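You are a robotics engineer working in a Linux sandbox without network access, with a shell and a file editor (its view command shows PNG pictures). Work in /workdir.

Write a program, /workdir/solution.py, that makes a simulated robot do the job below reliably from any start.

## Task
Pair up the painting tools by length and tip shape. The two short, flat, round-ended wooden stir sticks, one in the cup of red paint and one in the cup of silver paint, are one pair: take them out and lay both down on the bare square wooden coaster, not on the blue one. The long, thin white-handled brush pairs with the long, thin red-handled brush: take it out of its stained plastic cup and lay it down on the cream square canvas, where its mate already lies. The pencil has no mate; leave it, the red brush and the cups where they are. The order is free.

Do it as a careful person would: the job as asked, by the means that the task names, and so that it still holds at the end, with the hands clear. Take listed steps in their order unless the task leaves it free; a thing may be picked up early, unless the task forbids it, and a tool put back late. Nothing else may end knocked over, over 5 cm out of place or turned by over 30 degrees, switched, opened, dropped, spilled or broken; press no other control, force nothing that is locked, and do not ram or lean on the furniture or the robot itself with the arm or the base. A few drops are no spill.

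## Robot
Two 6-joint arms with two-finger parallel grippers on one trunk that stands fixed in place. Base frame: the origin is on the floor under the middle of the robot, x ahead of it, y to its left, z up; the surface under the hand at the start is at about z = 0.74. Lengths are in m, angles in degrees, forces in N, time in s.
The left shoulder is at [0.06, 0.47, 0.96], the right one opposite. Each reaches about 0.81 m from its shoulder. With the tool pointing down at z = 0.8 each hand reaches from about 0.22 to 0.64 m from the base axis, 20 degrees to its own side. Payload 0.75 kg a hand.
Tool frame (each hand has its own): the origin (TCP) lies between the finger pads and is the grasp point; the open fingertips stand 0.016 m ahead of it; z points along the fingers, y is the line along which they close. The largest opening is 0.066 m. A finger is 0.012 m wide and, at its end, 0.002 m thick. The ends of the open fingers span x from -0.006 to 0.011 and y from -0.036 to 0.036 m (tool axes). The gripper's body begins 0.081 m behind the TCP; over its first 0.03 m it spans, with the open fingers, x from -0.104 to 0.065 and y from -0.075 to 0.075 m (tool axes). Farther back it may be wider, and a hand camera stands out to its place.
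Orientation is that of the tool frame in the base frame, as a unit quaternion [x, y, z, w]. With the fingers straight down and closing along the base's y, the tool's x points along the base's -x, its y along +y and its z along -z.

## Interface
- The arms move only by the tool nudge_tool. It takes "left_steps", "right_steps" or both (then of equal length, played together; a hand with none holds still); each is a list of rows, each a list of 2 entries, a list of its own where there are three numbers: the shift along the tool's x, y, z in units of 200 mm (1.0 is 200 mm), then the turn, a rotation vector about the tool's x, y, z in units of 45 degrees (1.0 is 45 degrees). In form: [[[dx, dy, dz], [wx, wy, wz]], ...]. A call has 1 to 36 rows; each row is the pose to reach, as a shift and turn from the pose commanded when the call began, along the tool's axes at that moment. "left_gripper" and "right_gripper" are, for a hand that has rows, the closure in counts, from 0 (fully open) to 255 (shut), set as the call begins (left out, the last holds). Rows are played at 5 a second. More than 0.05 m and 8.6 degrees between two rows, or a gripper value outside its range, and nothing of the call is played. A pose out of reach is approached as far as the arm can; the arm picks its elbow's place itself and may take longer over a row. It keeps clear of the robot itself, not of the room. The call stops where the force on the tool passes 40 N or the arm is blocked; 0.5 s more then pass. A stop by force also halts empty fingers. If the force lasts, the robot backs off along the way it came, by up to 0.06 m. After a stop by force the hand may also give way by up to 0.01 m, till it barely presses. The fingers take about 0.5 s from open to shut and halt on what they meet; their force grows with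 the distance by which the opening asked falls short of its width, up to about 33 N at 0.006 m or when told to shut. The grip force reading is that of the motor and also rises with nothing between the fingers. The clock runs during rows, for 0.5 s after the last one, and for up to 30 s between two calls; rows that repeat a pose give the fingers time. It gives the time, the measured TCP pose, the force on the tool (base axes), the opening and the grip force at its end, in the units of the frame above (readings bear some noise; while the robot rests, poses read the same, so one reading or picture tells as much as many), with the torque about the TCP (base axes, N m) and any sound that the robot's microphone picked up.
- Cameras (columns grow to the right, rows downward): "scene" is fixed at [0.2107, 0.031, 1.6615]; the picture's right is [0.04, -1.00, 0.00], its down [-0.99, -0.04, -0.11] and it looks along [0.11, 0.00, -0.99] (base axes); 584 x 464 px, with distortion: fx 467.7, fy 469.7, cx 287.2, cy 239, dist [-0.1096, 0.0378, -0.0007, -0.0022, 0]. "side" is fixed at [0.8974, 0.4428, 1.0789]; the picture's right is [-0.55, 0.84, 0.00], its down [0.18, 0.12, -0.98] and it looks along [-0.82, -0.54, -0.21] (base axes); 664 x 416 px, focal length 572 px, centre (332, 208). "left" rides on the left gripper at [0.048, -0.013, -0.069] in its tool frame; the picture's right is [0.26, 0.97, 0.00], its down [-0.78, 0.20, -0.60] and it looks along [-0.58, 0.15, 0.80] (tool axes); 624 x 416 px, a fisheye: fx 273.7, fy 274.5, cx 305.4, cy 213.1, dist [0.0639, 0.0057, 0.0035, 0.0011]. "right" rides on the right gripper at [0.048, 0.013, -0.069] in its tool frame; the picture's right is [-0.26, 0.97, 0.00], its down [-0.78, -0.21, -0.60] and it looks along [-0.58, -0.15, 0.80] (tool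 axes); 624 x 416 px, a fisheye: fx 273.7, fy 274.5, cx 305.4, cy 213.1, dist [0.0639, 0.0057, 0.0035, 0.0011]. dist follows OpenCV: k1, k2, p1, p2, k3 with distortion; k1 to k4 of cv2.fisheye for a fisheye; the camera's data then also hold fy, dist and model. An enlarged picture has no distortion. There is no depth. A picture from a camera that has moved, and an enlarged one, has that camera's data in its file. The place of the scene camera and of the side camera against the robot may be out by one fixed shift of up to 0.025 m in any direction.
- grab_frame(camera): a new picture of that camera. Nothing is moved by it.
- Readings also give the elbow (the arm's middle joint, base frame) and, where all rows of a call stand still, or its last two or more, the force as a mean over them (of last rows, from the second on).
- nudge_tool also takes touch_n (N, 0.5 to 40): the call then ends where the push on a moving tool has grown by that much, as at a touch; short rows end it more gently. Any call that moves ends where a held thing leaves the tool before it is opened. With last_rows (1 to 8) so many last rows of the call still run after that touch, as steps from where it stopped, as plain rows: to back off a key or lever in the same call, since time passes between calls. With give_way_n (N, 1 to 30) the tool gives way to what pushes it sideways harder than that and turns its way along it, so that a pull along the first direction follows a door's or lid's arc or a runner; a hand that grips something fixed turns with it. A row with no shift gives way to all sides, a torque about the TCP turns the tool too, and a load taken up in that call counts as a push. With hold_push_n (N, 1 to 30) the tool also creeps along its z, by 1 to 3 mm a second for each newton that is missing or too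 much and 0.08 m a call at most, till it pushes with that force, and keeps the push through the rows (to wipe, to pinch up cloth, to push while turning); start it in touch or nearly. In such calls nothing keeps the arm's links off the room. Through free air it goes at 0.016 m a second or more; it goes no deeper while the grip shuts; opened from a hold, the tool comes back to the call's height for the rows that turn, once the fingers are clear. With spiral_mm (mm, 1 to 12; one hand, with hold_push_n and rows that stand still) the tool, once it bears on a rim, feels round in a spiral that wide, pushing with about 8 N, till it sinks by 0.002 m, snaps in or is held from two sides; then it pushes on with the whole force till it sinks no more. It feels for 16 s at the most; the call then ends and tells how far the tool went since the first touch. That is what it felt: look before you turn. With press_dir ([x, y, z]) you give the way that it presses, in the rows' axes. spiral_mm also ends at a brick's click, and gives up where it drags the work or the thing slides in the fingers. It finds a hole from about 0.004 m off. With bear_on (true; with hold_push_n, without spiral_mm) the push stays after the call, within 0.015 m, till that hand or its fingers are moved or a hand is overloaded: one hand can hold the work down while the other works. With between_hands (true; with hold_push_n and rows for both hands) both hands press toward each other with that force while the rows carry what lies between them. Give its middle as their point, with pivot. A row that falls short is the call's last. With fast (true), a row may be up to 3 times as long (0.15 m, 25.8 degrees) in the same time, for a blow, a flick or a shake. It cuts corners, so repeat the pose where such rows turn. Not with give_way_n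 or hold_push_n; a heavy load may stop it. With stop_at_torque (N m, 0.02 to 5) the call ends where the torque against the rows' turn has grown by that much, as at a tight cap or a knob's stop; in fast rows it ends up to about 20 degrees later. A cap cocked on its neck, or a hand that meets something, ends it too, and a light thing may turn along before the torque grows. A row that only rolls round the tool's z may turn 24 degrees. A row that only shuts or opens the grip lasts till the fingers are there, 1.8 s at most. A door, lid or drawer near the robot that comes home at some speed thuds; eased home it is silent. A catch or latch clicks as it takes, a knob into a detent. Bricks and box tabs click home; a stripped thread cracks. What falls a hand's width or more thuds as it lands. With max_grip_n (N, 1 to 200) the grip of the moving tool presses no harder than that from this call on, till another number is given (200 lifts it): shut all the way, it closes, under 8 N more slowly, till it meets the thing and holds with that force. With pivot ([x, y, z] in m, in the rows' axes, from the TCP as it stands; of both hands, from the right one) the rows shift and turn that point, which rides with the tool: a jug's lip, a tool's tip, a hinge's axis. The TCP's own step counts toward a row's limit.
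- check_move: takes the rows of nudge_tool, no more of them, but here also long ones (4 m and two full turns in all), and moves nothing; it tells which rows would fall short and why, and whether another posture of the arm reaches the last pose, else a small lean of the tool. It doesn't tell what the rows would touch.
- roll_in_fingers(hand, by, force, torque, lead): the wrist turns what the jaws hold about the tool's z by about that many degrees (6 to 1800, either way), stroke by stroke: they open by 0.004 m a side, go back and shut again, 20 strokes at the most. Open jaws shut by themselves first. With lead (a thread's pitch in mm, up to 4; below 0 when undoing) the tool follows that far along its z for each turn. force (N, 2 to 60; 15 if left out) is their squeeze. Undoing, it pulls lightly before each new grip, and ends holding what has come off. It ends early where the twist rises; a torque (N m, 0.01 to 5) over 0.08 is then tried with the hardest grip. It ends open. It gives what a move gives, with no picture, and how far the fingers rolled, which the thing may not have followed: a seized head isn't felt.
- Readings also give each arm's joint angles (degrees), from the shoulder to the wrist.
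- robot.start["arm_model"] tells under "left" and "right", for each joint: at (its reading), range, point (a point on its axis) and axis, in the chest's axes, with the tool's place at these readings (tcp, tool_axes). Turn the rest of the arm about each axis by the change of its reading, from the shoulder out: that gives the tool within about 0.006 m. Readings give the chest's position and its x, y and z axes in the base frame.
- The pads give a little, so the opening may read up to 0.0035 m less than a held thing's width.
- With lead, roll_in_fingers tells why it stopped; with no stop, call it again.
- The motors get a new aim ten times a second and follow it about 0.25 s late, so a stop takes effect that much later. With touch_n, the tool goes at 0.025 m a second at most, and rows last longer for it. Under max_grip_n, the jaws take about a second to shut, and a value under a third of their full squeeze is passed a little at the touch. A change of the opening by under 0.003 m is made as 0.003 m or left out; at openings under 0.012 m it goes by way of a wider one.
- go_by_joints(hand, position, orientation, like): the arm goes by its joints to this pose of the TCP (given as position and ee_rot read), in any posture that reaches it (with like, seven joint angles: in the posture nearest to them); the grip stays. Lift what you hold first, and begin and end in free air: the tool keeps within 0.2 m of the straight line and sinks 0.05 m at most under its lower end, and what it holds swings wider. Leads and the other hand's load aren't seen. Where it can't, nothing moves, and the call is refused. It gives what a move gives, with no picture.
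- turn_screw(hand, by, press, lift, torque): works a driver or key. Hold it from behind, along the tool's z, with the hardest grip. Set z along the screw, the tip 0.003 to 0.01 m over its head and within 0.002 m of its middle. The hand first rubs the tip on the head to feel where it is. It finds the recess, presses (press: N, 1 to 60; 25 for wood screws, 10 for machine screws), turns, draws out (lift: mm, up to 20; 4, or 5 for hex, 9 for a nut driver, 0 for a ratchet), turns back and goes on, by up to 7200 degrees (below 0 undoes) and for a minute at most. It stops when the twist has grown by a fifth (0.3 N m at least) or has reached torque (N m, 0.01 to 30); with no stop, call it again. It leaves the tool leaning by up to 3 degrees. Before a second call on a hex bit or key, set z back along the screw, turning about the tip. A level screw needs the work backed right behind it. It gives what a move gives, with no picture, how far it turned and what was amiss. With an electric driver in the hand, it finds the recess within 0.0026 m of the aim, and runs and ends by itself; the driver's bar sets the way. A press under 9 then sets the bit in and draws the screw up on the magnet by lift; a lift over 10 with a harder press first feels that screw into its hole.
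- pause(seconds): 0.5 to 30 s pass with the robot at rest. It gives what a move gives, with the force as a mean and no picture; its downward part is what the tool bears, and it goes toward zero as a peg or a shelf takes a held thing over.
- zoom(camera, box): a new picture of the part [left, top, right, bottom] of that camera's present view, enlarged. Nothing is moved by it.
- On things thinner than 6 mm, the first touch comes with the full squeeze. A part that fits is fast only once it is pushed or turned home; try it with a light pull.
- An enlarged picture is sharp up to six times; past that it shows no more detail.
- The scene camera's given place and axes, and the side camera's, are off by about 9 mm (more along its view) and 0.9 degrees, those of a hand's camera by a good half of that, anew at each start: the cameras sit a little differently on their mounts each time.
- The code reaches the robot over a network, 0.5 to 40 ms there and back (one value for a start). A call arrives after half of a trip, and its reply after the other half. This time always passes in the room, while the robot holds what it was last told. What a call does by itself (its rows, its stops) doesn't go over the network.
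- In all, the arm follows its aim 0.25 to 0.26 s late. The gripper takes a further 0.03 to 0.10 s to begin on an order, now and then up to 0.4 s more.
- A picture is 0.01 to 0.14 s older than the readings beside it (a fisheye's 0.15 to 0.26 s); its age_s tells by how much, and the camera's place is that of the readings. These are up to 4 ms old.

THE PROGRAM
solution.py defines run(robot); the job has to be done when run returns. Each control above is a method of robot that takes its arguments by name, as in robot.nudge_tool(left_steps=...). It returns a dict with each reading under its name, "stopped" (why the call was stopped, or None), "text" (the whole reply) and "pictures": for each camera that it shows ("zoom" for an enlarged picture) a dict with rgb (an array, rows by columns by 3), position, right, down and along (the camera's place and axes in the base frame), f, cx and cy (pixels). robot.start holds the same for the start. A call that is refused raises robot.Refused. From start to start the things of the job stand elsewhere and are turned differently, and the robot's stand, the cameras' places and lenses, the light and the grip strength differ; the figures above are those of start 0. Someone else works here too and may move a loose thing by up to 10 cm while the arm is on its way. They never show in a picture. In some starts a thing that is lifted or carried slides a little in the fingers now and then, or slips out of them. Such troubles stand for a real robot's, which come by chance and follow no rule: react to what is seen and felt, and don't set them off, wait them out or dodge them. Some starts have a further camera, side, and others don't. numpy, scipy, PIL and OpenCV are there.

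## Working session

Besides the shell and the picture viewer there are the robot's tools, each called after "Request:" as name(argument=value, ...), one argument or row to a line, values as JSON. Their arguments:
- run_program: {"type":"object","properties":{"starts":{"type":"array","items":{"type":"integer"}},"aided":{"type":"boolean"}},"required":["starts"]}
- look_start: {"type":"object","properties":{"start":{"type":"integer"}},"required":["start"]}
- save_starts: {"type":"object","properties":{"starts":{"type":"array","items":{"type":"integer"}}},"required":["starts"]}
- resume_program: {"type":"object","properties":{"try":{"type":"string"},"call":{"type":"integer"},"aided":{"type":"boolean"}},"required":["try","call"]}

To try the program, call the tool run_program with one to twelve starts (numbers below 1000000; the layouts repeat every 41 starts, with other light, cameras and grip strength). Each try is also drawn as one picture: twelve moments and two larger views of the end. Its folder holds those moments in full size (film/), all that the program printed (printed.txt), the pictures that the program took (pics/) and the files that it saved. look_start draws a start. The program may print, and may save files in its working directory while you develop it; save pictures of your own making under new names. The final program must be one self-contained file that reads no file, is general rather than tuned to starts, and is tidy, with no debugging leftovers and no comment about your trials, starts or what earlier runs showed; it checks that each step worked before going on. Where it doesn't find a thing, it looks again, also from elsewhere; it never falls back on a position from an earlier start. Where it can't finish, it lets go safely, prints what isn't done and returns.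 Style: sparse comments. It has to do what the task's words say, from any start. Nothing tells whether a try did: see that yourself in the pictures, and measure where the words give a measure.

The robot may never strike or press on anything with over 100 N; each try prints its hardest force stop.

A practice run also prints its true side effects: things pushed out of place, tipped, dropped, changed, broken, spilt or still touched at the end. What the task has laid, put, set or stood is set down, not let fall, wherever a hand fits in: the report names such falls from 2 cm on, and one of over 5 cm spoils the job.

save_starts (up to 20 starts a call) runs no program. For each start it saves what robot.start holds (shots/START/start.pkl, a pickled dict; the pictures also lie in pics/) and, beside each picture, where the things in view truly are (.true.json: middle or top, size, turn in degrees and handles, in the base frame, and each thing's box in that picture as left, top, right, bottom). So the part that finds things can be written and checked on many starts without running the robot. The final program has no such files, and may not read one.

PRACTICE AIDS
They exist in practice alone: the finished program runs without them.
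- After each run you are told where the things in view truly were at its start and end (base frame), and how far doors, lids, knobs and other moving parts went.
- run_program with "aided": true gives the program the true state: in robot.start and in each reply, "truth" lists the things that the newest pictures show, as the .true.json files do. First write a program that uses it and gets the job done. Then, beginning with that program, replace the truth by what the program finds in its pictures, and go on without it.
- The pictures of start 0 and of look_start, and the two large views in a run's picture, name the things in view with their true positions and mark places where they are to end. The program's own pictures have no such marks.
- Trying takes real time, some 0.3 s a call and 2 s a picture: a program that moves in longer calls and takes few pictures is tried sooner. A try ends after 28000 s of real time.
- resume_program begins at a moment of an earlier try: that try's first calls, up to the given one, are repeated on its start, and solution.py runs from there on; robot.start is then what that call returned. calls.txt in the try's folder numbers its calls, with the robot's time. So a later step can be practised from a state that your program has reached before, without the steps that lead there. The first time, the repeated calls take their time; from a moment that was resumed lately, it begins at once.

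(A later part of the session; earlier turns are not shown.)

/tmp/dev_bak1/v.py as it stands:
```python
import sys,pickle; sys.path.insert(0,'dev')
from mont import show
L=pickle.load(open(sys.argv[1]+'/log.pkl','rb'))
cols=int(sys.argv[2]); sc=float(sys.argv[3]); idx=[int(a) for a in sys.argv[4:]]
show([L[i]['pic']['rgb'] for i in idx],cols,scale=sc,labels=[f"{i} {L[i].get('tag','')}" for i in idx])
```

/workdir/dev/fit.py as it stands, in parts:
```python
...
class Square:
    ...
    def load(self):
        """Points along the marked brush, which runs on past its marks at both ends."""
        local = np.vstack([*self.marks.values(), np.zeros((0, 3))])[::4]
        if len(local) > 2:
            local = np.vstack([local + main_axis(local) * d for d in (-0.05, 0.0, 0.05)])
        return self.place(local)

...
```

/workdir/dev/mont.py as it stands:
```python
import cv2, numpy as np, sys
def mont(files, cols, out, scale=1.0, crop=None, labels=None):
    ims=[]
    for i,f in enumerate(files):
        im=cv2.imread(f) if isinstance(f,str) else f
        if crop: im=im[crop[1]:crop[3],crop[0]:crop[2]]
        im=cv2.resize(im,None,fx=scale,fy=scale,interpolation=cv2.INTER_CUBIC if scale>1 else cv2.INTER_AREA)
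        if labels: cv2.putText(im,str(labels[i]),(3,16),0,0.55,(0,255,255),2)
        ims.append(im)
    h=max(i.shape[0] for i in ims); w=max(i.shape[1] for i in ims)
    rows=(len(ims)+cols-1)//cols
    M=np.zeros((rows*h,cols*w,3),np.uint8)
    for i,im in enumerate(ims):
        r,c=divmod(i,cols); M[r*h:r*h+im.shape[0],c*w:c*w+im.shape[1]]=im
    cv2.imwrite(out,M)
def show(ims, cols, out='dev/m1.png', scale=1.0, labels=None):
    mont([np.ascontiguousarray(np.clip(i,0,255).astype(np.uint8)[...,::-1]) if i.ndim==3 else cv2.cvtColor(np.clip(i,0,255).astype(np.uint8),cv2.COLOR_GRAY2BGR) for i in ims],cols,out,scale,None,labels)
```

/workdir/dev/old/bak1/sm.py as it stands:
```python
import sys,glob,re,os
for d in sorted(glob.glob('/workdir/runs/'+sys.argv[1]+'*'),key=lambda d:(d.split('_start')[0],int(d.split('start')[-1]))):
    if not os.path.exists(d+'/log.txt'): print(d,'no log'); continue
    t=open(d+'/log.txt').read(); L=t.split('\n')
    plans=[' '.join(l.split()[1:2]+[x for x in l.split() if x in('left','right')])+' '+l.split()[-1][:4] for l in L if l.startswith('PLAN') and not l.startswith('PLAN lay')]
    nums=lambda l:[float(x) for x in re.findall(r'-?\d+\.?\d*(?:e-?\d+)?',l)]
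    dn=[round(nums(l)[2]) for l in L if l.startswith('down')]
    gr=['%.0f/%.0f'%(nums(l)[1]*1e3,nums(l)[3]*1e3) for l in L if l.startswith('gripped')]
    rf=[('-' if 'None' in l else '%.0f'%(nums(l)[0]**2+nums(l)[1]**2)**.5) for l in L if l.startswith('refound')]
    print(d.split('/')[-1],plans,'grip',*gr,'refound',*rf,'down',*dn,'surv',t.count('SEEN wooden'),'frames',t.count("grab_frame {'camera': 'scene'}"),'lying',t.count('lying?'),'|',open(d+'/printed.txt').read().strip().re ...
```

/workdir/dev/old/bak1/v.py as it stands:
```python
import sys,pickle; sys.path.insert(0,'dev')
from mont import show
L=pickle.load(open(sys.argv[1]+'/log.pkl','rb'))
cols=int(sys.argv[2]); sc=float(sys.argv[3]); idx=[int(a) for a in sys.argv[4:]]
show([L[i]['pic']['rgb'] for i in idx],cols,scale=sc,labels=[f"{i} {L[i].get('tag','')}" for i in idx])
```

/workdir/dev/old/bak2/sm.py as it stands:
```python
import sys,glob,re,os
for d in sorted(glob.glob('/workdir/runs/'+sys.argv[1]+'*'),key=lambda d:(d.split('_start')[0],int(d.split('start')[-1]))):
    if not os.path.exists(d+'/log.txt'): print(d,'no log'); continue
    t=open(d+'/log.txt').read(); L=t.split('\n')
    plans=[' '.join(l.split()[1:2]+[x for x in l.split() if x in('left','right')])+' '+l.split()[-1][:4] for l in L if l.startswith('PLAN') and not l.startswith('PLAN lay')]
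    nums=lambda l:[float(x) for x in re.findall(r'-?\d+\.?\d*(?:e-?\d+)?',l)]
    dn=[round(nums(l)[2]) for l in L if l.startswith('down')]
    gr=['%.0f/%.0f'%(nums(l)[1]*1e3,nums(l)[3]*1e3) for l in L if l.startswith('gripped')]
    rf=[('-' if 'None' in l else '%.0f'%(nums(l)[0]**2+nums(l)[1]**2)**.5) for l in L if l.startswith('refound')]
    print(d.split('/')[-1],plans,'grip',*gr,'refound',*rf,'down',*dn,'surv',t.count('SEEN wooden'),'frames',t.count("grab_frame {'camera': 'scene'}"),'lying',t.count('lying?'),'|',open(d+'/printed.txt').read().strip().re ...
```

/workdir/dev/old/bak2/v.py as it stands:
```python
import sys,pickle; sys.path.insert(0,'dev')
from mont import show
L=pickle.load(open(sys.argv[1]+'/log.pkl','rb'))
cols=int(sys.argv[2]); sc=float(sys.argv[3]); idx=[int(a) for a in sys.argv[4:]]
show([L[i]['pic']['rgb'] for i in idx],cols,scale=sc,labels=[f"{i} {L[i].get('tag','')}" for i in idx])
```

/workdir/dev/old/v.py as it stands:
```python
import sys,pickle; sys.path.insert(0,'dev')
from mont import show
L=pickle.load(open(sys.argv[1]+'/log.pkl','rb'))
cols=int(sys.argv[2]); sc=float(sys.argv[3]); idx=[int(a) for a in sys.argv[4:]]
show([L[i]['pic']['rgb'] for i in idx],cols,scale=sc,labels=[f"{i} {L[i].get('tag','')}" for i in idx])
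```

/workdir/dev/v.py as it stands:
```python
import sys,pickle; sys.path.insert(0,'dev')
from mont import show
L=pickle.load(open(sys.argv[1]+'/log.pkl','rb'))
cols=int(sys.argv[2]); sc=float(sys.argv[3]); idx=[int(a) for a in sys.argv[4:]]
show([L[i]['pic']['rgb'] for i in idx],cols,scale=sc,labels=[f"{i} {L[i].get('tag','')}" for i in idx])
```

Request:
run_program(
  starts=[21,2,7,27,3,9],
)

```text
start 21: the program ran to its end; ended at 267 s after 178 calls; force stops 0; side effects: flat brush was pushed out of place; picture: runs/023_start21/film.png
truly, at the start (base frame, m): red stir stick middle [0.346, 0.089, 0.791], turned -45.0 degrees; square coaster middle [0.537, -0.028, 0.743], turned -140.0 degrees; silver stir stick middle [0.383, -0.077, 0.791], turned 11.0 degrees; art brush middle [0.554, 0.208, 0.814], turned 110.0 degrees; stretched canvas middle [0.36, 0.3, 0.758], turned -90.0 degrees; silver paint cup middle [0.38, -0.06, 0.768], turned -90.0 degrees; craft brush middle [0.398, 0.3, 0.78], turned -90.0 degrees; pencil middle [0.35, -0.15, 0.744], turned -90.0 degrees; red paint cup middle [0.36, 0.1, 0.768], turned -30.0 degrees; stained cup middle [0.53, 0.2, 0.771], turned -90.0 degrees; sponge middle [0.545, -0.175, 0.756]; gold paint flip lid middle [0.582, 0.396, 0.836], turned to -0.0 degrees (shut 0.0, open 150.0); gold paint cap middle [0.582, 0.396, 0.824], turned -1.0 degrees; gold paint bottle middle [0.582, 0.396, 0.784], turned -1.0 degrees; pearl paint flip lid middle [0.607, 0.452, 0.836], turned to -0.0 degrees (shut 0.0, open 150.0); pearl paint cap middle [0.607, 0.452, 0.824], turned -5.0 degrees
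truly, at the end (base frame, m): red stir stick middle [0.521, -0.041, 0.747], turned 36.0 degrees; square coaster middle [0.534, -0.033, 0.743], turned -139.0 degrees; silver stir stick middle [0.542, -0.022, 0.747], turned 28.0 degrees; art brush middle [0.347, 0.326, 0.78], turned -102.0 degrees; stretched canvas middle [0.356, 0.301, 0.758], turned -89.0 degrees; black paint flip lid middle [0.505, -0.685, 0.836], turned to -0.0 degrees (shut 0.0, open 150.0); black paint cap middle [0.505, -0.685, 0.824], turned -115.0 degrees; white paint flip lid middle [0.551, -0.65, 0.836], turned to -0.0 degrees (shut 0.0, open 150.0); white paint cap middle [0.551, -0.65, 0.824], turned -101.0 degrees; black paint bottle middle [0.505, -0.685, 0.784], turned -115.0 degrees; blue paint flip lid middle [0.597, -0.615, 0.836], turned to -0.0 degrees (shut 0.0, open 150.0); white paint bottle middle [0.551, -0.65, 0.784], turned -101.0 degrees; craft brush middle [0.305, 0.282, 0.78], turned -104.0 degrees; blue paint cap middle [0.597, -0.615, 0.824], turned -87.0 degrees; pearl paint flip lid middle [0.607, 0.452, 0.836], turned to -0.0 degrees (shut 0.0, open 150.0); gold paint flip lid middle [0.582, 0.396, 0.836], turned to -0.0 degrees (shut 0.0, open 150.0)
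truly, parts that move: gold paint flip lid turns from 0 (shut) to 150 (open) degrees: -0 at the start, -0 to -0 on the way, -0 at the end; pearl paint flip lid turns from 0 (shut) to 150 (open) degrees: -0 at the start, -0 to -0 on the way, -0 at the end; black paint flip lid turns from 0 (shut) to 150 (open) degrees: -0 at the start, -0 to -0 on the way, -0 at the end; white paint flip lid turns from 0 (shut) to 150 (open) degrees: -0 at the start, -0 to -0 on the way, -0 at the end; blue paint flip lid turns from 0 (shut) to 150 (open) degrees: -0 at the start, -0 to -0 on the way, -0 at the end; kitchen scale tare button slides from 0 (shut) to 2 (open) mm: -0 at the start, -0 to -0 on the way, -0 at the end
white brush: test drop
silver stir stick: test drop
red stir stick: test drop

start 2: the program ran to its end; ended at 671 s after 522 calls; force stops 0; side effects: red stick was dropped, not set down; picture: runs/023_start2/film.png
truly, at the start (base frame, m): red stir stick middle [0.346, -0.011, 0.791], turned -45.0 degrees; square coaster middle [0.598, -0.023, 0.743], turned 163.0 degrees; silver stir stick middle [0.383, -0.177, 0.791], turned 11.0 degrees; art brush middle [0.554, 0.108, 0.814], turned 110.0 degrees; stretched canvas middle [0.36, 0.2, 0.758], turned -90.0 degrees; silver paint cup middle [0.38, -0.16, 0.768], turned -90.0 degrees; red paint cup middle [0.36, 0.0, 0.768], turned -30.0 degrees; pencil middle [0.35, -0.25, 0.744], turned -90.0 degrees; craft brush middle [0.398, 0.2, 0.78], turned -90.0 degrees; sponge middle [0.545, -0.275, 0.756]; stained cup middle [0.53, 0.1, 0.771], turned -90.0 degrees; gold paint flip lid middle [0.582, 0.296, 0.836], turned to -0.0 degrees (shut 0.0, open 150.0)
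truly, at the end (base frame, m): red stir stick middle [0.393, -0.066, 0.741], turned 86.0 degrees; square coaster middle [0.541, -0.062, 0.743], turned 164.0 degrees; silver stir stick middle [0.553, -0.076, 0.751], turned 0.0 degrees; art brush middle [0.358, 0.157, 0.78], turned -77.0 degrees; stretched canvas middle [0.36, 0.2, 0.758], turned -90.0 degrees; black paint flip lid middle [0.505, -0.785, 0.836], turned to -0.0 degrees (shut 0.0, open 150.0); kitchen scale tare button middle [0.508, -0.49, 0.759], slid to -0.0 (shut 0.0, open 0.002); white paint flip lid middle [0.551, -0.75, 0.836], turned to -0.0 degrees (shut 0.0, open 150.0); white paint cap middle [0.551, -0.75, 0.824], turned -101.0 degrees; black paint bottle middle [0.505, -0.785, 0.784], turned -115.0 degrees; blue paint flip lid middle [0.597, -0.715, 0.836], turned to -0.0 degrees (shut 0.0, open 150.0); blue paint cap middle [0.597, -0.715, 0.824], turned -87.0 degrees; round blank middle [0.555, -0.605, 0.743], turned -90.0 degrees; white paint bottle middle [0.551, -0.75, 0.784], turned -101.0 degrees; blue paint bottle middle [0.597, -0.715, 0.784], turned -87.0 degrees; kitchen scale middle [0.573, -0.445, 0.749], turned -90.0 degrees
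truly, parts that move: gold paint flip lid turns from 0 (shut) to 150 (open) degrees: -0 at the start, -0 to -0 on the way, -0 at the end; black paint flip lid turns from 0 (shut) to 150 (open) degrees: -0 at the start, -0 to -0 on the way, -0 at the end; kitchen scale tare button slides from 0 (shut) to 2 (open) mm: -0 at the start, -0 to -0 on the way, -0 at the end; white paint flip lid turns from 0 (shut) to 150 (open) degrees: -0 at the start, -0 to -0 on the way, -0 at the end; pearl paint flip lid turns from 0 (shut) to 150 (open) degrees: -0 at the start, -0 to -0 on the way, -0 at the end; blue paint flip lid turns from 0 (shut) to 150 (open) degrees: -0 at the start, -0 to -0 on the way, -0 at the end
white brush: test drop
silver stir stick: test drop
red stir stick: test drop
red stir stick: the fingers missed it
red stir stick: the fingers missed it
red stir stick: the fingers missed it
Not done: the silver stir stick is not seen lying on the wooden coaster.
Not done: the red stir stick is not seen lying on the wooden coaster.

start 7: the program ran to its end; ended at 630 s after 481 calls; force stops 0; side effects: none; picture: runs/023_start7/film.png
truly, at the start (base frame, m): red stir stick middle [0.296, 0.039, 0.791], turned -45.0 degrees; square coaster middle [0.516, -0.047, 0.743], turned 63.0 degrees; silver stir stick middle [0.333, -0.127, 0.791], turned 11.0 degrees; art brush middle [0.504, 0.158, 0.814], turned 110.0 degrees; stretched canvas middle [0.31, 0.25, 0.758], turned -90.0 degrees; silver paint cup middle [0.33, -0.11, 0.768], turned -90.0 degrees; craft brush middle [0.347, 0.25, 0.78], turned -90.0 degrees; pencil middle [0.3, -0.2, 0.744], turned -90.0 degrees; red paint cup middle [0.31, 0.05, 0.768], turned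 -30.0 degrees; stained cup middle [0.48, 0.15, 0.771], turned -90.0 degrees; sponge middle [0.495, -0.225, 0.756]; gold paint flip lid middle [0.532, 0.346, 0.836], turned to -0.0 degrees (shut 0.0, open 150.0); gold paint cap middle [0.532, 0.346, 0.824], turned -1.0 degrees; gold paint bottle middle [0.532, 0.346, 0.784], turned -1.0 degrees; pearl paint flip lid middle [0.557, 0.402, 0.836], turned to -0.0 degrees (shut 0.0, open 150.0); sanding block middle [0.595, -0.225, 0.755], turned -86.0 degrees
truly, at the end (base frame, m): red stir stick middle [0.654, -0.195, 0.741], turned -172.0 degrees; square coaster middle [0.515, -0.039, 0.743], turned 62.0 degrees; silver stir stick middle [0.458, -0.09, 0.745], turned 29.0 degrees; art brush middle [0.32, 0.295, 0.78], turned 96.0 degrees; stretched canvas middle [0.309, 0.255, 0.758], turned -90.0 degrees; black paint flip lid middle [0.455, -0.735, 0.836], turned to -0.0 degrees (shut 0.0, open 150.0); black paint cap middle [0.455, -0.735, 0.824], turned -115.0 degrees; white paint flip lid middle [0.501, -0.7, 0.836], turned to -0.0 degrees (shut 0.0, open 150.0); white paint cap middle [0.501, -0.7, 0.824], turned -101.0 degrees; blue paint flip lid middle [0.547, -0.665, 0.836], turned to -0.0 degrees (shut 0.0, open 150.0); black paint bottle middle [0.455, -0.735, 0.784], turned -115.0 degrees; blue paint cap middle [0.547, -0.665, 0.824], turned -87.0 degrees; kitchen scale tare button middle [0.458, -0.44, 0.759], slid to -0.0 (shut 0.0, open 0.002); white paint bottle middle [0.501, -0.7, 0.784], turned -101.0 degrees; round blank middle [0.505, -0.555, 0.743], turned -90.0 degrees; pearl paint flip lid middle [0.557, 0.402, 0.836], turned to -0.0 degrees (shut 0.0, open 150.0)
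truly, parts that move: gold paint flip lid turns from 0 (shut) to 150 (open) degrees: -0 at the start, -0 to -0 on the way, -0 at the end; pearl paint flip lid turns from 0 (shut) to 150 (open) degrees: -0 at the start, -0 to -0 on the way, -0 at the end; black paint flip lid turns from 0 (shut) to 150 (open) degrees: -0 at the start, -0 to -0 on the way, -0 at the end; kitchen scale tare button slides from 0 (shut) to 2 (open) mm: -0 at the start, -0 to -0 on the way, -0 at the end; white paint flip lid turns from 0 (shut) to 150 (open) degrees: -0 at the start, -0 to -0 on the way, -0 at the end; heat tool switch turns from 9 (shut) to -9 (open) degrees: 9 at the start, 9 to 9 on the way, 9 at the end; blue paint flip lid turns from 0 (shut) to 150 (open) degrees: -0 at the start, -0 to -0 on the way, -0 at the end
white brush: test drop
white brush: the fingers missed it
silver stir stick: test drop
silver stir stick: it slipped out of the fingers
silver stir stick: it is not where it was seen
red stir stick: test drop
Not done: the silver stir stick is not seen lying on the wooden coaster.
Not done: the red stir stick is not seen lying on the wooden coaster.

start 27: the program ran to its end; ended at 551 s after 397 calls; force stops 1, the hardest at 40 N; side effects: none; picture: runs/023_start27/film.png
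truly, at the start (base frame, m): red stir stick middle [0.296, -0.011, 0.791], turned -45.0 degrees; square coaster middle [0.586, -0.014, 0.743], turned 37.0 degrees; silver stir stick middle [0.333, -0.177, 0.791], turned 11.0 degrees; art brush middle [0.504, 0.108, 0.814], turned 110.0 degrees; stretched canvas middle [0.31, 0.2, 0.758], turned -90.0 degrees; craft brush middle [0.347, 0.2, 0.78], turned -90.0 degrees; silver paint cup middle [0.33, -0.16, 0.768], turned -90.0 degrees; red paint cup middle [0.31, 0.0, 0.768], turned -30.0 degrees; gold paint flip lid middle [0.532, 0.296, 0.836], turned to -0.0 degrees (shut 0.0, open 150.0); pencil middle [0.3, -0.25, 0.744], turned -90.0 degrees; gold paint cap middle [0.532, 0.296, 0.824], turned -1.0 degrees; stained cup middle [0.48, 0.1, 0.771], turned -90.0 degrees; pearl paint flip lid middle [0.557, 0.352, 0.836], turned to -0.0 degrees (shut 0.0, open 150.0); gold paint bottle middle [0.532, 0.296, 0.784], turned -1.0 degrees; pearl paint cap middle [0.557, 0.352, 0.824], turned -5.0 degrees; sponge middle [0.495, -0.275, 0.756]
truly, at the end (base frame, m): red stir stick middle [0.563, 0.075, 0.741], turned -86.0 degrees; square coaster middle [0.586, -0.014, 0.743], turned 37.0 degrees; silver stir stick middle [0.444, -0.085, 0.745], turned 149.0 degrees; art brush middle [0.333, 0.132, 0.78], turned 72.0 degrees; stretched canvas middle [0.346, 0.177, 0.758], turned -91.0 degrees; white paint flip lid middle [0.501, -0.75, 0.836], turned to -0.0 degrees (shut 0.0, open 150.0); kitchen scale tare button middle [0.458, -0.49, 0.759], slid to -0.0 (shut 0.0, open 0.002); white paint cap middle [0.501, -0.75, 0.824], turned -101.0 degrees; blue paint flip lid middle [0.547, -0.715, 0.836], turned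 to -0.0 degrees (shut 0.0, open 150.0); blue paint cap middle [0.547, -0.715, 0.824], turned -87.0 degrees; black paint bottle middle [0.455, -0.785, 0.784], turned -115.0 degrees; round blank middle [0.505, -0.605, 0.743], turned -90.0 degrees; white paint bottle middle [0.501, -0.75, 0.784], turned -101.0 degrees; blue paint bottle middle [0.547, -0.715, 0.784], turned -87.0 degrees; kitchen scale middle [0.523, -0.445, 0.749], turned -90.0 degrees; pearl paint flip lid middle [0.557, 0.352, 0.836], turned to -0.0 degrees (shut 0.0, open 150.0)
truly, parts that move: gold paint flip lid turns from 0 (shut) to 150 (open) degrees: -0 at the start, -0 to -0 on the way, -0 at the end; pearl paint flip lid turns from 0 (shut) to 150 (open) degrees: -0 at the start, -0 to -0 on the way, -0 at the end; black paint flip lid turns from 0 (shut) to 150 (open) degrees: -0 at the start, -0 to -0 on the way, -0 at the end; kitchen scale tare button slides from 0 (shut) to 2 (open) mm: -0 at the start, -0 to -0 on the way, -0 at the end; white paint flip lid turns from 0 (shut) to 150 (open) degrees: -0 at the start, -0 to -0 on the way, -0 at the end; blue paint flip lid turns from 0 (shut) to 150 (open) degrees: -0 at the start, -0 to -0 on the way, -0 at the end
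white brush: test drop
silver stir stick: test drop
silver stir stick: the fingers missed it
red stir stick: test drop
silver stir stick: it is not where it was seen
silver stir stick: stopped in row 5 (left hand): the force on the tool passed its limit at 40 N (the readings are from after the stop); the commanded pose is now the measured one
silver stir stick: it is not where it was seen
Not done: the silver stir stick is not seen lying on the wooden coaster.
Not done: the red stir stick is not seen lying on the wooden coaster.

start 3: the program ran to its end; ended at 622 s after 381 calls; force stops 1, the hardest at 40 N; side effects: none; picture: runs/023_start3/film.png
truly, at the start (base frame, m): red stir stick middle [0.346, -0.011, 0.791], turned -45.0 degrees; square coaster middle [0.564, -0.01, 0.743], turned -134.0 degrees; silver stir stick middle [0.383, -0.177, 0.791], turned 11.0 degrees; art brush middle [0.554, 0.108, 0.814], turned 110.0 degrees; stretched canvas middle [0.36, 0.2, 0.758], turned -90.0 degrees; craft brush middle [0.398, 0.2, 0.78], turned -90.0 degrees; red paint cup middle [0.36, 0.0, 0.768], turned -30.0 degrees; silver paint cup middle [0.38, -0.16, 0.768], turned -90.0 degrees; stained cup middle [0.53, 0.1, 0.771], turned -90.0 degrees; pencil middle [0.35, -0.25, 0.744], turned -90.0 degrees; gold paint flip lid middle [0.582, 0.296, 0.836], turned to -0.0 degrees (shut 0.0, open 150.0); gold paint cap middle [0.582, 0.296, 0.824], turned -1.0 degrees; gold paint bottle middle [0.582, 0.296, 0.784], turned -1.0 degrees; sponge middle [0.545, -0.275, 0.756]; pearl paint flip lid middle [0.607, 0.352, 0.836], turned to -0.0 degrees (shut 0.0, open 150.0); pearl paint cap middle [0.607, 0.352, 0.824], turned -5.0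 degrees
truly, at the end (base frame, m): red stir stick middle [0.581, -0.032, 0.747], turned 121.0 degrees; square coaster middle [0.563, -0.016, 0.743], turned -135.0 degrees; silver stir stick middle [0.557, -0.003, 0.747], turned -39.0 degrees; art brush middle [0.357, 0.253, 0.78], turned -90.0 degrees; stretched canvas middle [0.36, 0.203, 0.758], turned -89.0 degrees; black paint flip lid middle [0.505, -0.785, 0.836], turned to -0.0 degrees (shut 0.0, open 150.0); kitchen scale tare button middle [0.508, -0.49, 0.759], slid to -0.0 (shut 0.0, open 0.002); black paint cap middle [0.505, -0.785, 0.824], turned -115.0 degrees; white paint flip lid middle [0.551, -0.75, 0.836], turned to -0.0 degrees (shut 0.0, open 150.0); white paint cap middle [0.551, -0.75, 0.824], turned -101.0 degrees; black paint bottle middle [0.505, -0.785, 0.784], turned -115.0 degrees; blue paint flip lid middle [0.597, -0.715, 0.836], turned to -0.0 degrees (shut 0.0, open 150.0); round blank middle [0.555, -0.605, 0.743], turned -90.0 degrees; blue paint cap middle [0.597, -0.715, 0.824], turned -87.0 degrees; white paint bottle middle [0.551, -0.75, 0.784], turned -101.0 degrees; kitchen scale middle [0.573, -0.445, 0.749], turned -90.0 degrees
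truly, parts that move: gold paint flip lid turns from 0 (shut) to 150 (open) degrees: -0 at the start, -0 to -0 on the way, -0 at the end; pearl paint flip lid turns from 0 (shut) to 150 (open) degrees: -0 at the start, -0 to -0 on the way, -0 at the end; black paint flip lid turns from 0 (shut) to 150 (open) degrees: -0 at the start, -0 to -0 on the way, -0 at the end; kitchen scale tare button slides from 0 (shut) to 2 (open) mm: -0 at the start, -0 to -0 on the way, -0 at the end; white paint flip lid turns from 0 (shut) to 150 (open) degrees: -0 at the start, -0 to -0 on the way, -0 at the end; blue paint flip lid turns from 0 (shut) to 150 (open) degrees: -0 at the start, -0 to -0 on the way, -0 at the end
white brush: test drop
silver stir stick: test drop
silver stir stick: it slipped out of the fingers
silver stir stick: the fingers missed it
red stir stick: test drop
red stir stick: the fingers missed it
red stir stick: it slipped out of the fingers
red stir stick: it slipped out of the fingers
red stir stick: the fingers missed it
red stir stick: stopped in row 1 (right hand): the force on the tool passed its limit at 40 N (the readings are from after the stop); the commanded pose is now the measured one

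start 9: the program ran to its end; ended at 274 s after 176 calls; force stops 0; side effects: none; picture: runs/023_start9/film.png
truly, at the start (base frame, m): red stir stick middle [0.296, 0.039, 0.791], turned -45.0 degrees; square coaster middle [0.477, -0.005, 0.743], turned 38.0 degrees; silver stir stick middle [0.333, -0.127, 0.791], turned 11.0 degrees; art brush middle [0.504, 0.158, 0.814], turned 110.0 degrees; stretched canvas middle [0.31, 0.25, 0.758], turned -90.0 degrees; gold paint flip lid middle [0.532, 0.346, 0.836], turned to -0.0 degrees (shut 0.0, open 150.0); gold paint cap middle [0.532, 0.346, 0.824], turned -1.0 degrees; silver paint cup middle [0.33, -0.11, 0.768], turned -90.0 degrees; pearl paint flip lid middle [0.557, 0.402, 0.836], turned to -0.0 degrees (shut 0.0, open 150.0); pearl paint cap middle [0.557, 0.402, 0.824], turned -5.0 degrees; red paint cup middle [0.31, 0.05, 0.768], turned -30.0 degrees; gold paint bottle middle [0.532, 0.346, 0.784], turned -1.0 degrees; pencil middle [0.3, -0.2, 0.744], turned -90.0 degrees; pearl paint bottle middle [0.557, 0.402, 0.784], turned -5.0 degrees; craft brush middle [0.348, 0.25, 0.78], turned -90.0 degrees; stained cup middle [0.48, 0.15, 0.771], turned -90.0 degrees
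truly, at the end (base frame, m): red stir stick middle [0.486, 0.018, 0.747], turned -97.0 degrees; square coaster middle [0.479, 0.004, 0.743], turned 36.0 degrees; silver stir stick middle [0.475, -0.014, 0.747], turned 92.0 degrees; art brush middle [0.303, 0.283, 0.78], turned 108.0 degrees; stretched canvas middle [0.311, 0.249, 0.758], turned -91.0 degrees; black paint flip lid middle [0.455, -0.735, 0.836], turned to -0.0 degrees (shut 0.0, open 150.0); black paint cap middle [0.455, -0.735, 0.824], turned -115.0 degrees; white paint flip lid middle [0.501, -0.7, 0.836], turned to -0.0 degrees (shut 0.0, open 150.0); white paint cap middle [0.501, -0.7, 0.824], turned -101.0 degrees; blue paint flip lid middle [0.547, -0.665, 0.836], turned to -0.0 degrees (shut 0.0, open 150.0); black paint bottle middle [0.455, -0.735, 0.784], turned -115.0 degrees; blue paint cap middle [0.547, -0.665, 0.824], turned -87.0 degrees; white paint bottle middle [0.501, -0.7, 0.784], turned -101.0 degrees; kitchen scale tare button middle [0.458, -0.44, 0.759], slid to -0.0 (shut 0.0, open 0.002); round blank middle [0.505, -0.555, 0.743], turned -90.0 degrees; blue paint bottle middle [0.547, -0.665, 0.784], turned -87.0 degrees
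truly, parts that move: gold paint flip lid turns from 0 (shut) to 150 (open) degrees: -0 at the start, -0 to -0 on the way, -0 at the end; pearl paint flip lid turns from 0 (shut) to 150 (open) degrees: -0 at the start, -0 to -0 on the way, -0 at the end; black paint flip lid turns from 0 (shut) to 150 (open) degrees: -0 at the start, -0 to -0 on the way, -0 at the end; white paint flip lid turns from 0 (shut) to 150 (open) degrees: -0 at the start, -0 to -0 on the way, -0 at the end; kitchen scale tare button slides from 0 (shut) to 2 (open) mm: -0 at the start, -0 to -0 on the way, -0 at the end; blue paint flip lid turns from 0 (shut) to 150 (open) degrees: -0 at the start, -0 to -0 on the way, -0 at the end
white brush: test drop
silver stir stick: test drop
red stir stick: test drop
```

```bash
cd /workdir && python3 dev/sm.py 023 v | cut -c1-130 | grep -v "^   white"; grep -E "^SEEN (silver|red|wooden)" runs/023_start7/log.txt | cut -c1-90 | awk '!/wooden/ || NR<4' | tail -32
```

```text
023_start2 surv 9 frames 14 
   silver r 62/20/0.0/0.0/0.028 c2.71 g7.0/19/-1 DROP 
   silver r -90/25/0/0.0/0.028 c6.30 g8.4/29/18 rf3 dn7 
   red r 46/20/0.0/0.0/0.028 c5.44 g8.1/24/-1 DROP 
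   red r 102/97/12/0.0/0.028 c15.2 
   red r 102/97/12/4.0/0.028 c14.9 
   red r -102/78/0/-4.0/0.017 c21.3 
   red NOPLAN(0)
023_start3 surv 15 frames 16 
   silver r 54/20/0.0/0.0/0.028 c1.72 g8.9/23/4 DROP 
   silver r 90/97/0/0.0/0.028 c12.8 g8.6/96/15 [ stopped in row 4 (right hand): the held thing left the tool; the comm] 
   silver r 90/97/-12/4.0/0.028 c29.0 
   silver r -90/97/12/-4.0/0.028 c23.2 g8.6/101/18 rf5 dn3 
   red r 42/20/0.0/0.0/0.028 c2.91 g8.9/26/6 DROP 
   red NOPLAN(8) 
   red NOPLAN(5) g8.6/99/15 [ stopped in row 1 (right hand): the held thing left the tool; the comm] 
   red NOPLAN(6) g8.6/78/16 dn-2 
   red r -114/40/12/0.0/0.028 c10.3 g8.6/35/20 [ stopped in row 4 (right hand): the held thing left the tool; the comm] 
   red r -114/57/12/4.0/0.028 c8.45 
   red r -102/57/0/-4.0/0.028 c9.23 [ stopped in row 1 (right hand): the force on the tool passed its limit] 
   red r 102/57/0/0.0/0.028 c11.6 g8.6/56/18 rf12 dn2
023_start7 surv 10 frames 15 
   silver r 58/20/0.0/0.0/0.028 c1.05 g8.4/22/4 DROP 
   silver r 102/57/0/0.0/0.028 c3.66 g8.6/58/18 [ stopped in row 14 (right hand): the held thing left the tool; the com] 
   silver l 56/25/0/4.0/0.028 c5.32 
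   silver l 56/40/0/-4.0/0.028 c5.91 g6.2/43/21 rf10 dn5 
   red r 42/20/0.0/0.0/0.028 c18.3 g8.8/20/7 DROP 
   red NOPLAN(0)
023_start9 surv 7 frames 7 
   silver r 62/20/0.0/0.0/0.028 c0.78 g6.7/20/-1 DROP 
   silver r 102/57/0/0.0/0.028 c1.74 g8.7/62/16 rf6 dn2 
   red l 66/20/0.0/0.0/0.028 c0.59 g7.3/24/3 DROP 
   red l 78/57/0/0.0/0.028 c3.09 g8.7/62/17 rf10 dn4
023_start21 surv 8 frames 8 
   silver r 58/20/0.0/0.0/0.028 c4.52 g6.9/19/-0 DROP 
   silver l -124/97/12/0.0/0.028 c11.7 g8.5/92/21 rf5 dn2 
   red l 54/20/0.0/0.0/0.028 c0.59 g6.2/17/-3 DROP 
   red l 66/25/0/0.0/0.028 c5.78 g8.5/32/18 rf12 dn1
023_start27 surv 9 frames 14 
   silver r 54/20/0.0/0.0/0.028 c1.04 g7.6/16/-1 DROP 
   silver r -66/25/12/0.0/0.028 c7.40 
   red r 46/20/0.0/0.0/0.028 c16.6 g8.6/25/4 DROP 
   silver l 56/25/0/4.0/0.017 c29.4 
   silver l 56/40/0/-4.0/0.017 c30.4 [ stopped in row 5 (left hand): the force on the tool passed its limit ] 
   silver l 48/40/0/0.0/0.028 c34.7 
   red NOPLAN(0)
SEEN wooden coaster [ 0.51  -0.028  0.746] 63  False
SEEN silver stir stick [ 0.327 -0.11   0.791] 100 True False
SEEN red stir stick [0.29  0.058 0.791] 40 True False
SEEN silver stir stick [ 0.327 -0.155  0.791] 100 True False
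SEEN red stir stick [0.289 0.013 0.791] 40 True False
SEEN silver stir stick [ 0.321 -0.16   0.791] 100 True False
SEEN red stir stick [0.283 0.008 0.791] 40 True False
SEEN silver stir stick [ 0.321 -0.16   0.791] 100 True False
SEEN red stir stick [0.283 0.008 0.791] 40 True False
SEEN silver stir stick [ 0.424 -0.123  0.741] 46 False False
SEEN red stir stick [0.304 0.028 0.791] 40 True False
SEEN red stir stick [0.304 0.028 0.791] 40 True False
SEEN silver stir stick [0.371 0.174 0.777] 1 False False
SEEN red stir stick [0.304 0.028 0.791] 40 True False
SEEN silver stir stick [0.371 0.174 0.777] 1 False False
SEEN red stir stick [0.294 0.029 0.791] 40 True False
SEEN silver stir stick [ 0.47  -0.103  0.741] 108 False False
SEEN red stir stick [0.298 0.031 0.791] 40 True False
SEEN red stir stick [ 0.667 -0.196  0.741] -82 False False
```

```bash
cd /workdir && grep -nE "^(SEEN silver|PLAN|TEXT|gripped|DROP|down|refound|register)|candidate silver|  rod silver" runs/023_start7/log.txt | sed -E 's/ +/ /g' | cut -c1-130 | awk '/DROP silver/{f=1} f' | head -48; python3 - <<'E'
import pickle
L=pickle.load(open(f'/workdir/runs/023_start7/log.pkl','rb'))
print([(i,l['tag'][:9]) for i,l in enumerate(L) if l['tag']][15:45])
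E
```

```text
248:DROP silver stir stick 8 22 [ 0.393 -0.126 0.84 ]
269: rod silver stir stick [ 0.128 1.26 -0.419] [ 0.06 -0.041 -0.251 -0. ] 0.2963 like 0.9979
271: candidate silver stir stick False [ 0.461 -0.075 0.746] -125 5 0.296
272: rod silver stir stick [ 2.291 3.983 -1.007] [ 0.093 0.007 2.752 -0.699] 0.4187 like 0.9042
274: candidate silver stir stick False [ 0.473 -0.053 0.741] -117 0 0.3981
275: rod silver stir stick [-1.798 0.673 0.255] [0.017 0.181 3.272 0.915] 0.4437 like 0.125
277: candidate silver stir stick False [ 0.543 -0.008 0.741] 153 0 0.1569
279: rod silver stir stick [ -3.228 -0.583 -12.2 ] [ 0.496 -0.912 73.293 -0.008] 0.4446 0.9489 like 0.0
280: candidate silver stir stick True [ 0.334 -0.143 0.791] 73 54 0.1
283: rod silver stir stick [-0.787 -0.22 -4.709] [ 1.35 -0.744 1.153 0.596] 0.9676 like 0.8333
285: candidate silver stir stick False [ 0.424 -0.123 0.741] 46 0 0.8833
292:SEEN silver stir stick [ 0.424 -0.123 0.741] 46 False False
294:PLAN silver stir stick 19 right 102 0.057 0/0.0/0.028 [ 0.525 -0.071 0.746] 178.361 0.0 3.6606
297: rod silver stir stick [-2.232 8.308 -3.3 ] [ 0.68 -0.956 -1.196 -0.598] 0.9689 like 0.8333
301: rod silver stir stick [-1.511 0.292 0.868] [ 0.445 -0.623 0.472 -2.399] 0.9743 like 0.8333
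306: rod silver stir stick [-0.544 1.798 -0.255] [ 0.472 -0.527 0.527 -0.522] 0.9566 like 0.8333
312:gripped 0.0086 0.0575 102.5718 0.0183
315:PLAN lay silver stir stick [ 0.525 -0.071 0.746] 178.361 0.0 2.7263
318:TEXT right joints allow a turn about the tool's z of: [240.0, -100.0] | stopped in row 14 (right hand): the held thing left th
339: rod silver stir stick [-1.165 0.317 0.128] [ 0.008 -0.058 -0.323 -0.676] 0.4936 like 0.9896
341: candidate silver stir stick False [ 0.465 -0.099 0.741] 110 0 0.4823
342: rod silver stir stick [-1.882 0.679 -0.182] [0.075 0.196 3.287 0.416] 0.4489 like 0.1357
344: candidate silver stir stick False [ 0.543 -0.008 0.741] 153 0 0.1654
345: rod silver stir stick [-0.403 -0.041 0.011] [ 0.026 0.079 -0.152 0.957] 0.2186 like 0.6225
347: candidate silver stir stick False [ 0.486 -0.028 0.746] 70 5 0.1725
349: rod silver stir stick [-3.205 -0.878 -9.871] [ 0.93 -1.43 73.651 -0.342] 0.4518 0.9438 like 0.0
350: candidate silver stir stick True [ 0.334 -0.144 0.791] 74 54 0.1
353: rod silver stir stick [-5.361 -1.622 0.927] [ 1.414 -1.602 1.082 1.853] 0.6786 like 0.5992
355: candidate silver stir stick False [0.313 0.171 0.777] 1 0 0.5253
357: rod silver stir stick [-8.849 -6.412 2.11 ] [ 0.476 -2.403 2.648 -0.86 ] 0.794 like 0.0
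359: candidate silver stir stick False [0.348 0.179 0.777] -177 0 0.0
361: rod silver stir stick [-5.045 -2.417 20.527] [-1.145 3.723 -6.829 -0.312] 0.7325 like 0.0574
363: candidate silver stir stick False [0.321 0.247 0.777] -177 0 0.1755
365: rod silver stir stick [ -5.314 -3.903 -25.348] [-16.733 2.404 -4.549 -21.072] 0.904 like 0.0
367: candidate silver stir stick False [0.363 0.242 0.777] 0 0 0.0
369: rod silver stir stick [ 2.412 -1.572 -12.679] [ 0.079 1.465 -0.065 0.106] 0.7219 like 0.0
371: candidate silver stir stick False [0.269 0.34 0.777] 0 0 0.0
373: rod silver stir stick [ 2.722 -0.065 -22.214] [-0.48 -1.229 -0.656 0.644] 0.719 like 0.0
375: candidate silver stir stick False [0.361 0.34 0.777] 180 0 0.0
377: rod silver stir stick [-3.561 -4.661 1.293] [-0.119 1.878 0.028 -0.158] 0.7164 like 0.0
379: candidate silver stir stick False [0.302 0.34 0.777] 0 0 0.0
381: rod silver stir stick [-0.567 -0.671 -7.431] [ 0.936 0.735 -0.822 -0.747] 0.3619 like 0.6312
383: candidate silver stir stick False [ 0.48 -0.098 0.746] -86 5 0.2875
394: rod silver stir stick [-1.249 0.656 0.91 ] [-0.302 -0.181 -0.354 -0.807] 0.4946 like 0.9792
396: candidate silver stir stick False [ 0.465 -0.099 0.741] 110 0 0.4664
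397: rod silver stir stick [-1.811 0.661 -0.074] [0.072 0.179 3.289 0.354] 0.4433 like 0.1338
399: candidate silver stir stick False [ 0.543 -0.008 0.741] 153 0 0.1622
400: rod silver stir stick [-0.403 -0.058 0.033] [ 0.012 0.054 -0.272 0.625] 0.2207 like 0.6225
[(36, 'sight sil'), (37, 'sight sil'), (38, 'survey'), (44, 'sight sil'), (45, 'sight sil'), (46, 'sight sil'), (47, 'survey'), (60, 'survey'), (71, 'survey'), (82, 'sight sil'), (83, 'sight sil'), (84, 'survey'), (97, 'survey'), (108, 'survey'), (119, 'sight sil'), (120, 'sight sil'), (121, 'sight sil'), (122, 'hover sil'), (123, 'survey'), (138, 'survey'), (149, 'survey'), (160, 'sight whi'), (161, 'sight whi'), (162, 'sight whi'), (163, 'hover whi'), (164, 'survey'), (177, 'survey'), (188, 'survey'), (199, 'survey'), (210, 'survey')]
```

```bash
cd /workdir && python3 dev/v.py runs/023_start7 4 0.7 48 49 72 82 119 124 165 166; grep -nE "^(PLAN white|SEEN white)" runs/023_start7/log.txt | cut -c1-120
```

```text
24:SEEN white brush [0.498 0.178 0.814] -161 True False
27:PLAN white brush 24 left 66 0.05 0.0/0.0/0.028 [0.294 0.309 0.776] 191.6648 0.0 0.5593
101:SEEN white brush [0.405 0.186 0.778] -164 False False
104:PLAN white brush 50 left 102 0.08 -15/0/0.028 [0.306 0.186 0.776] 7.1636 0.0 1.5121
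174:SEEN white brush [0.257 0.128 0.78 ] 4 False False
177:PLAN white brush 50 left 102 0.056 0/0/0.028 [0.288 0.181 0.776] 170.5862 0.0 1.107
221:SEEN white brush [0.318 0.153 0.78 ] 3 False True
291:SEEN white brush [0.339 0.173 0.78 ] 3 False True
495:SEEN white brush [0.339 0.173 0.78 ] 3 False True
682:SEEN white brush [0.339 0.173 0.78 ] 3 False True
915:SEEN white brush [ 0.495 -0.05   0.75 ] -51 False False
918:PLAN white brush 50 left 66 0.056 0/0/0.028 [0.301 0.286 0.776] 188.3426 0.0 3.4094
1268:SEEN white brush [0.32  0.289 0.78 ] -174 False True
1625:SEEN white brush [0.329 0.293 0.78 ] -174 False True
```

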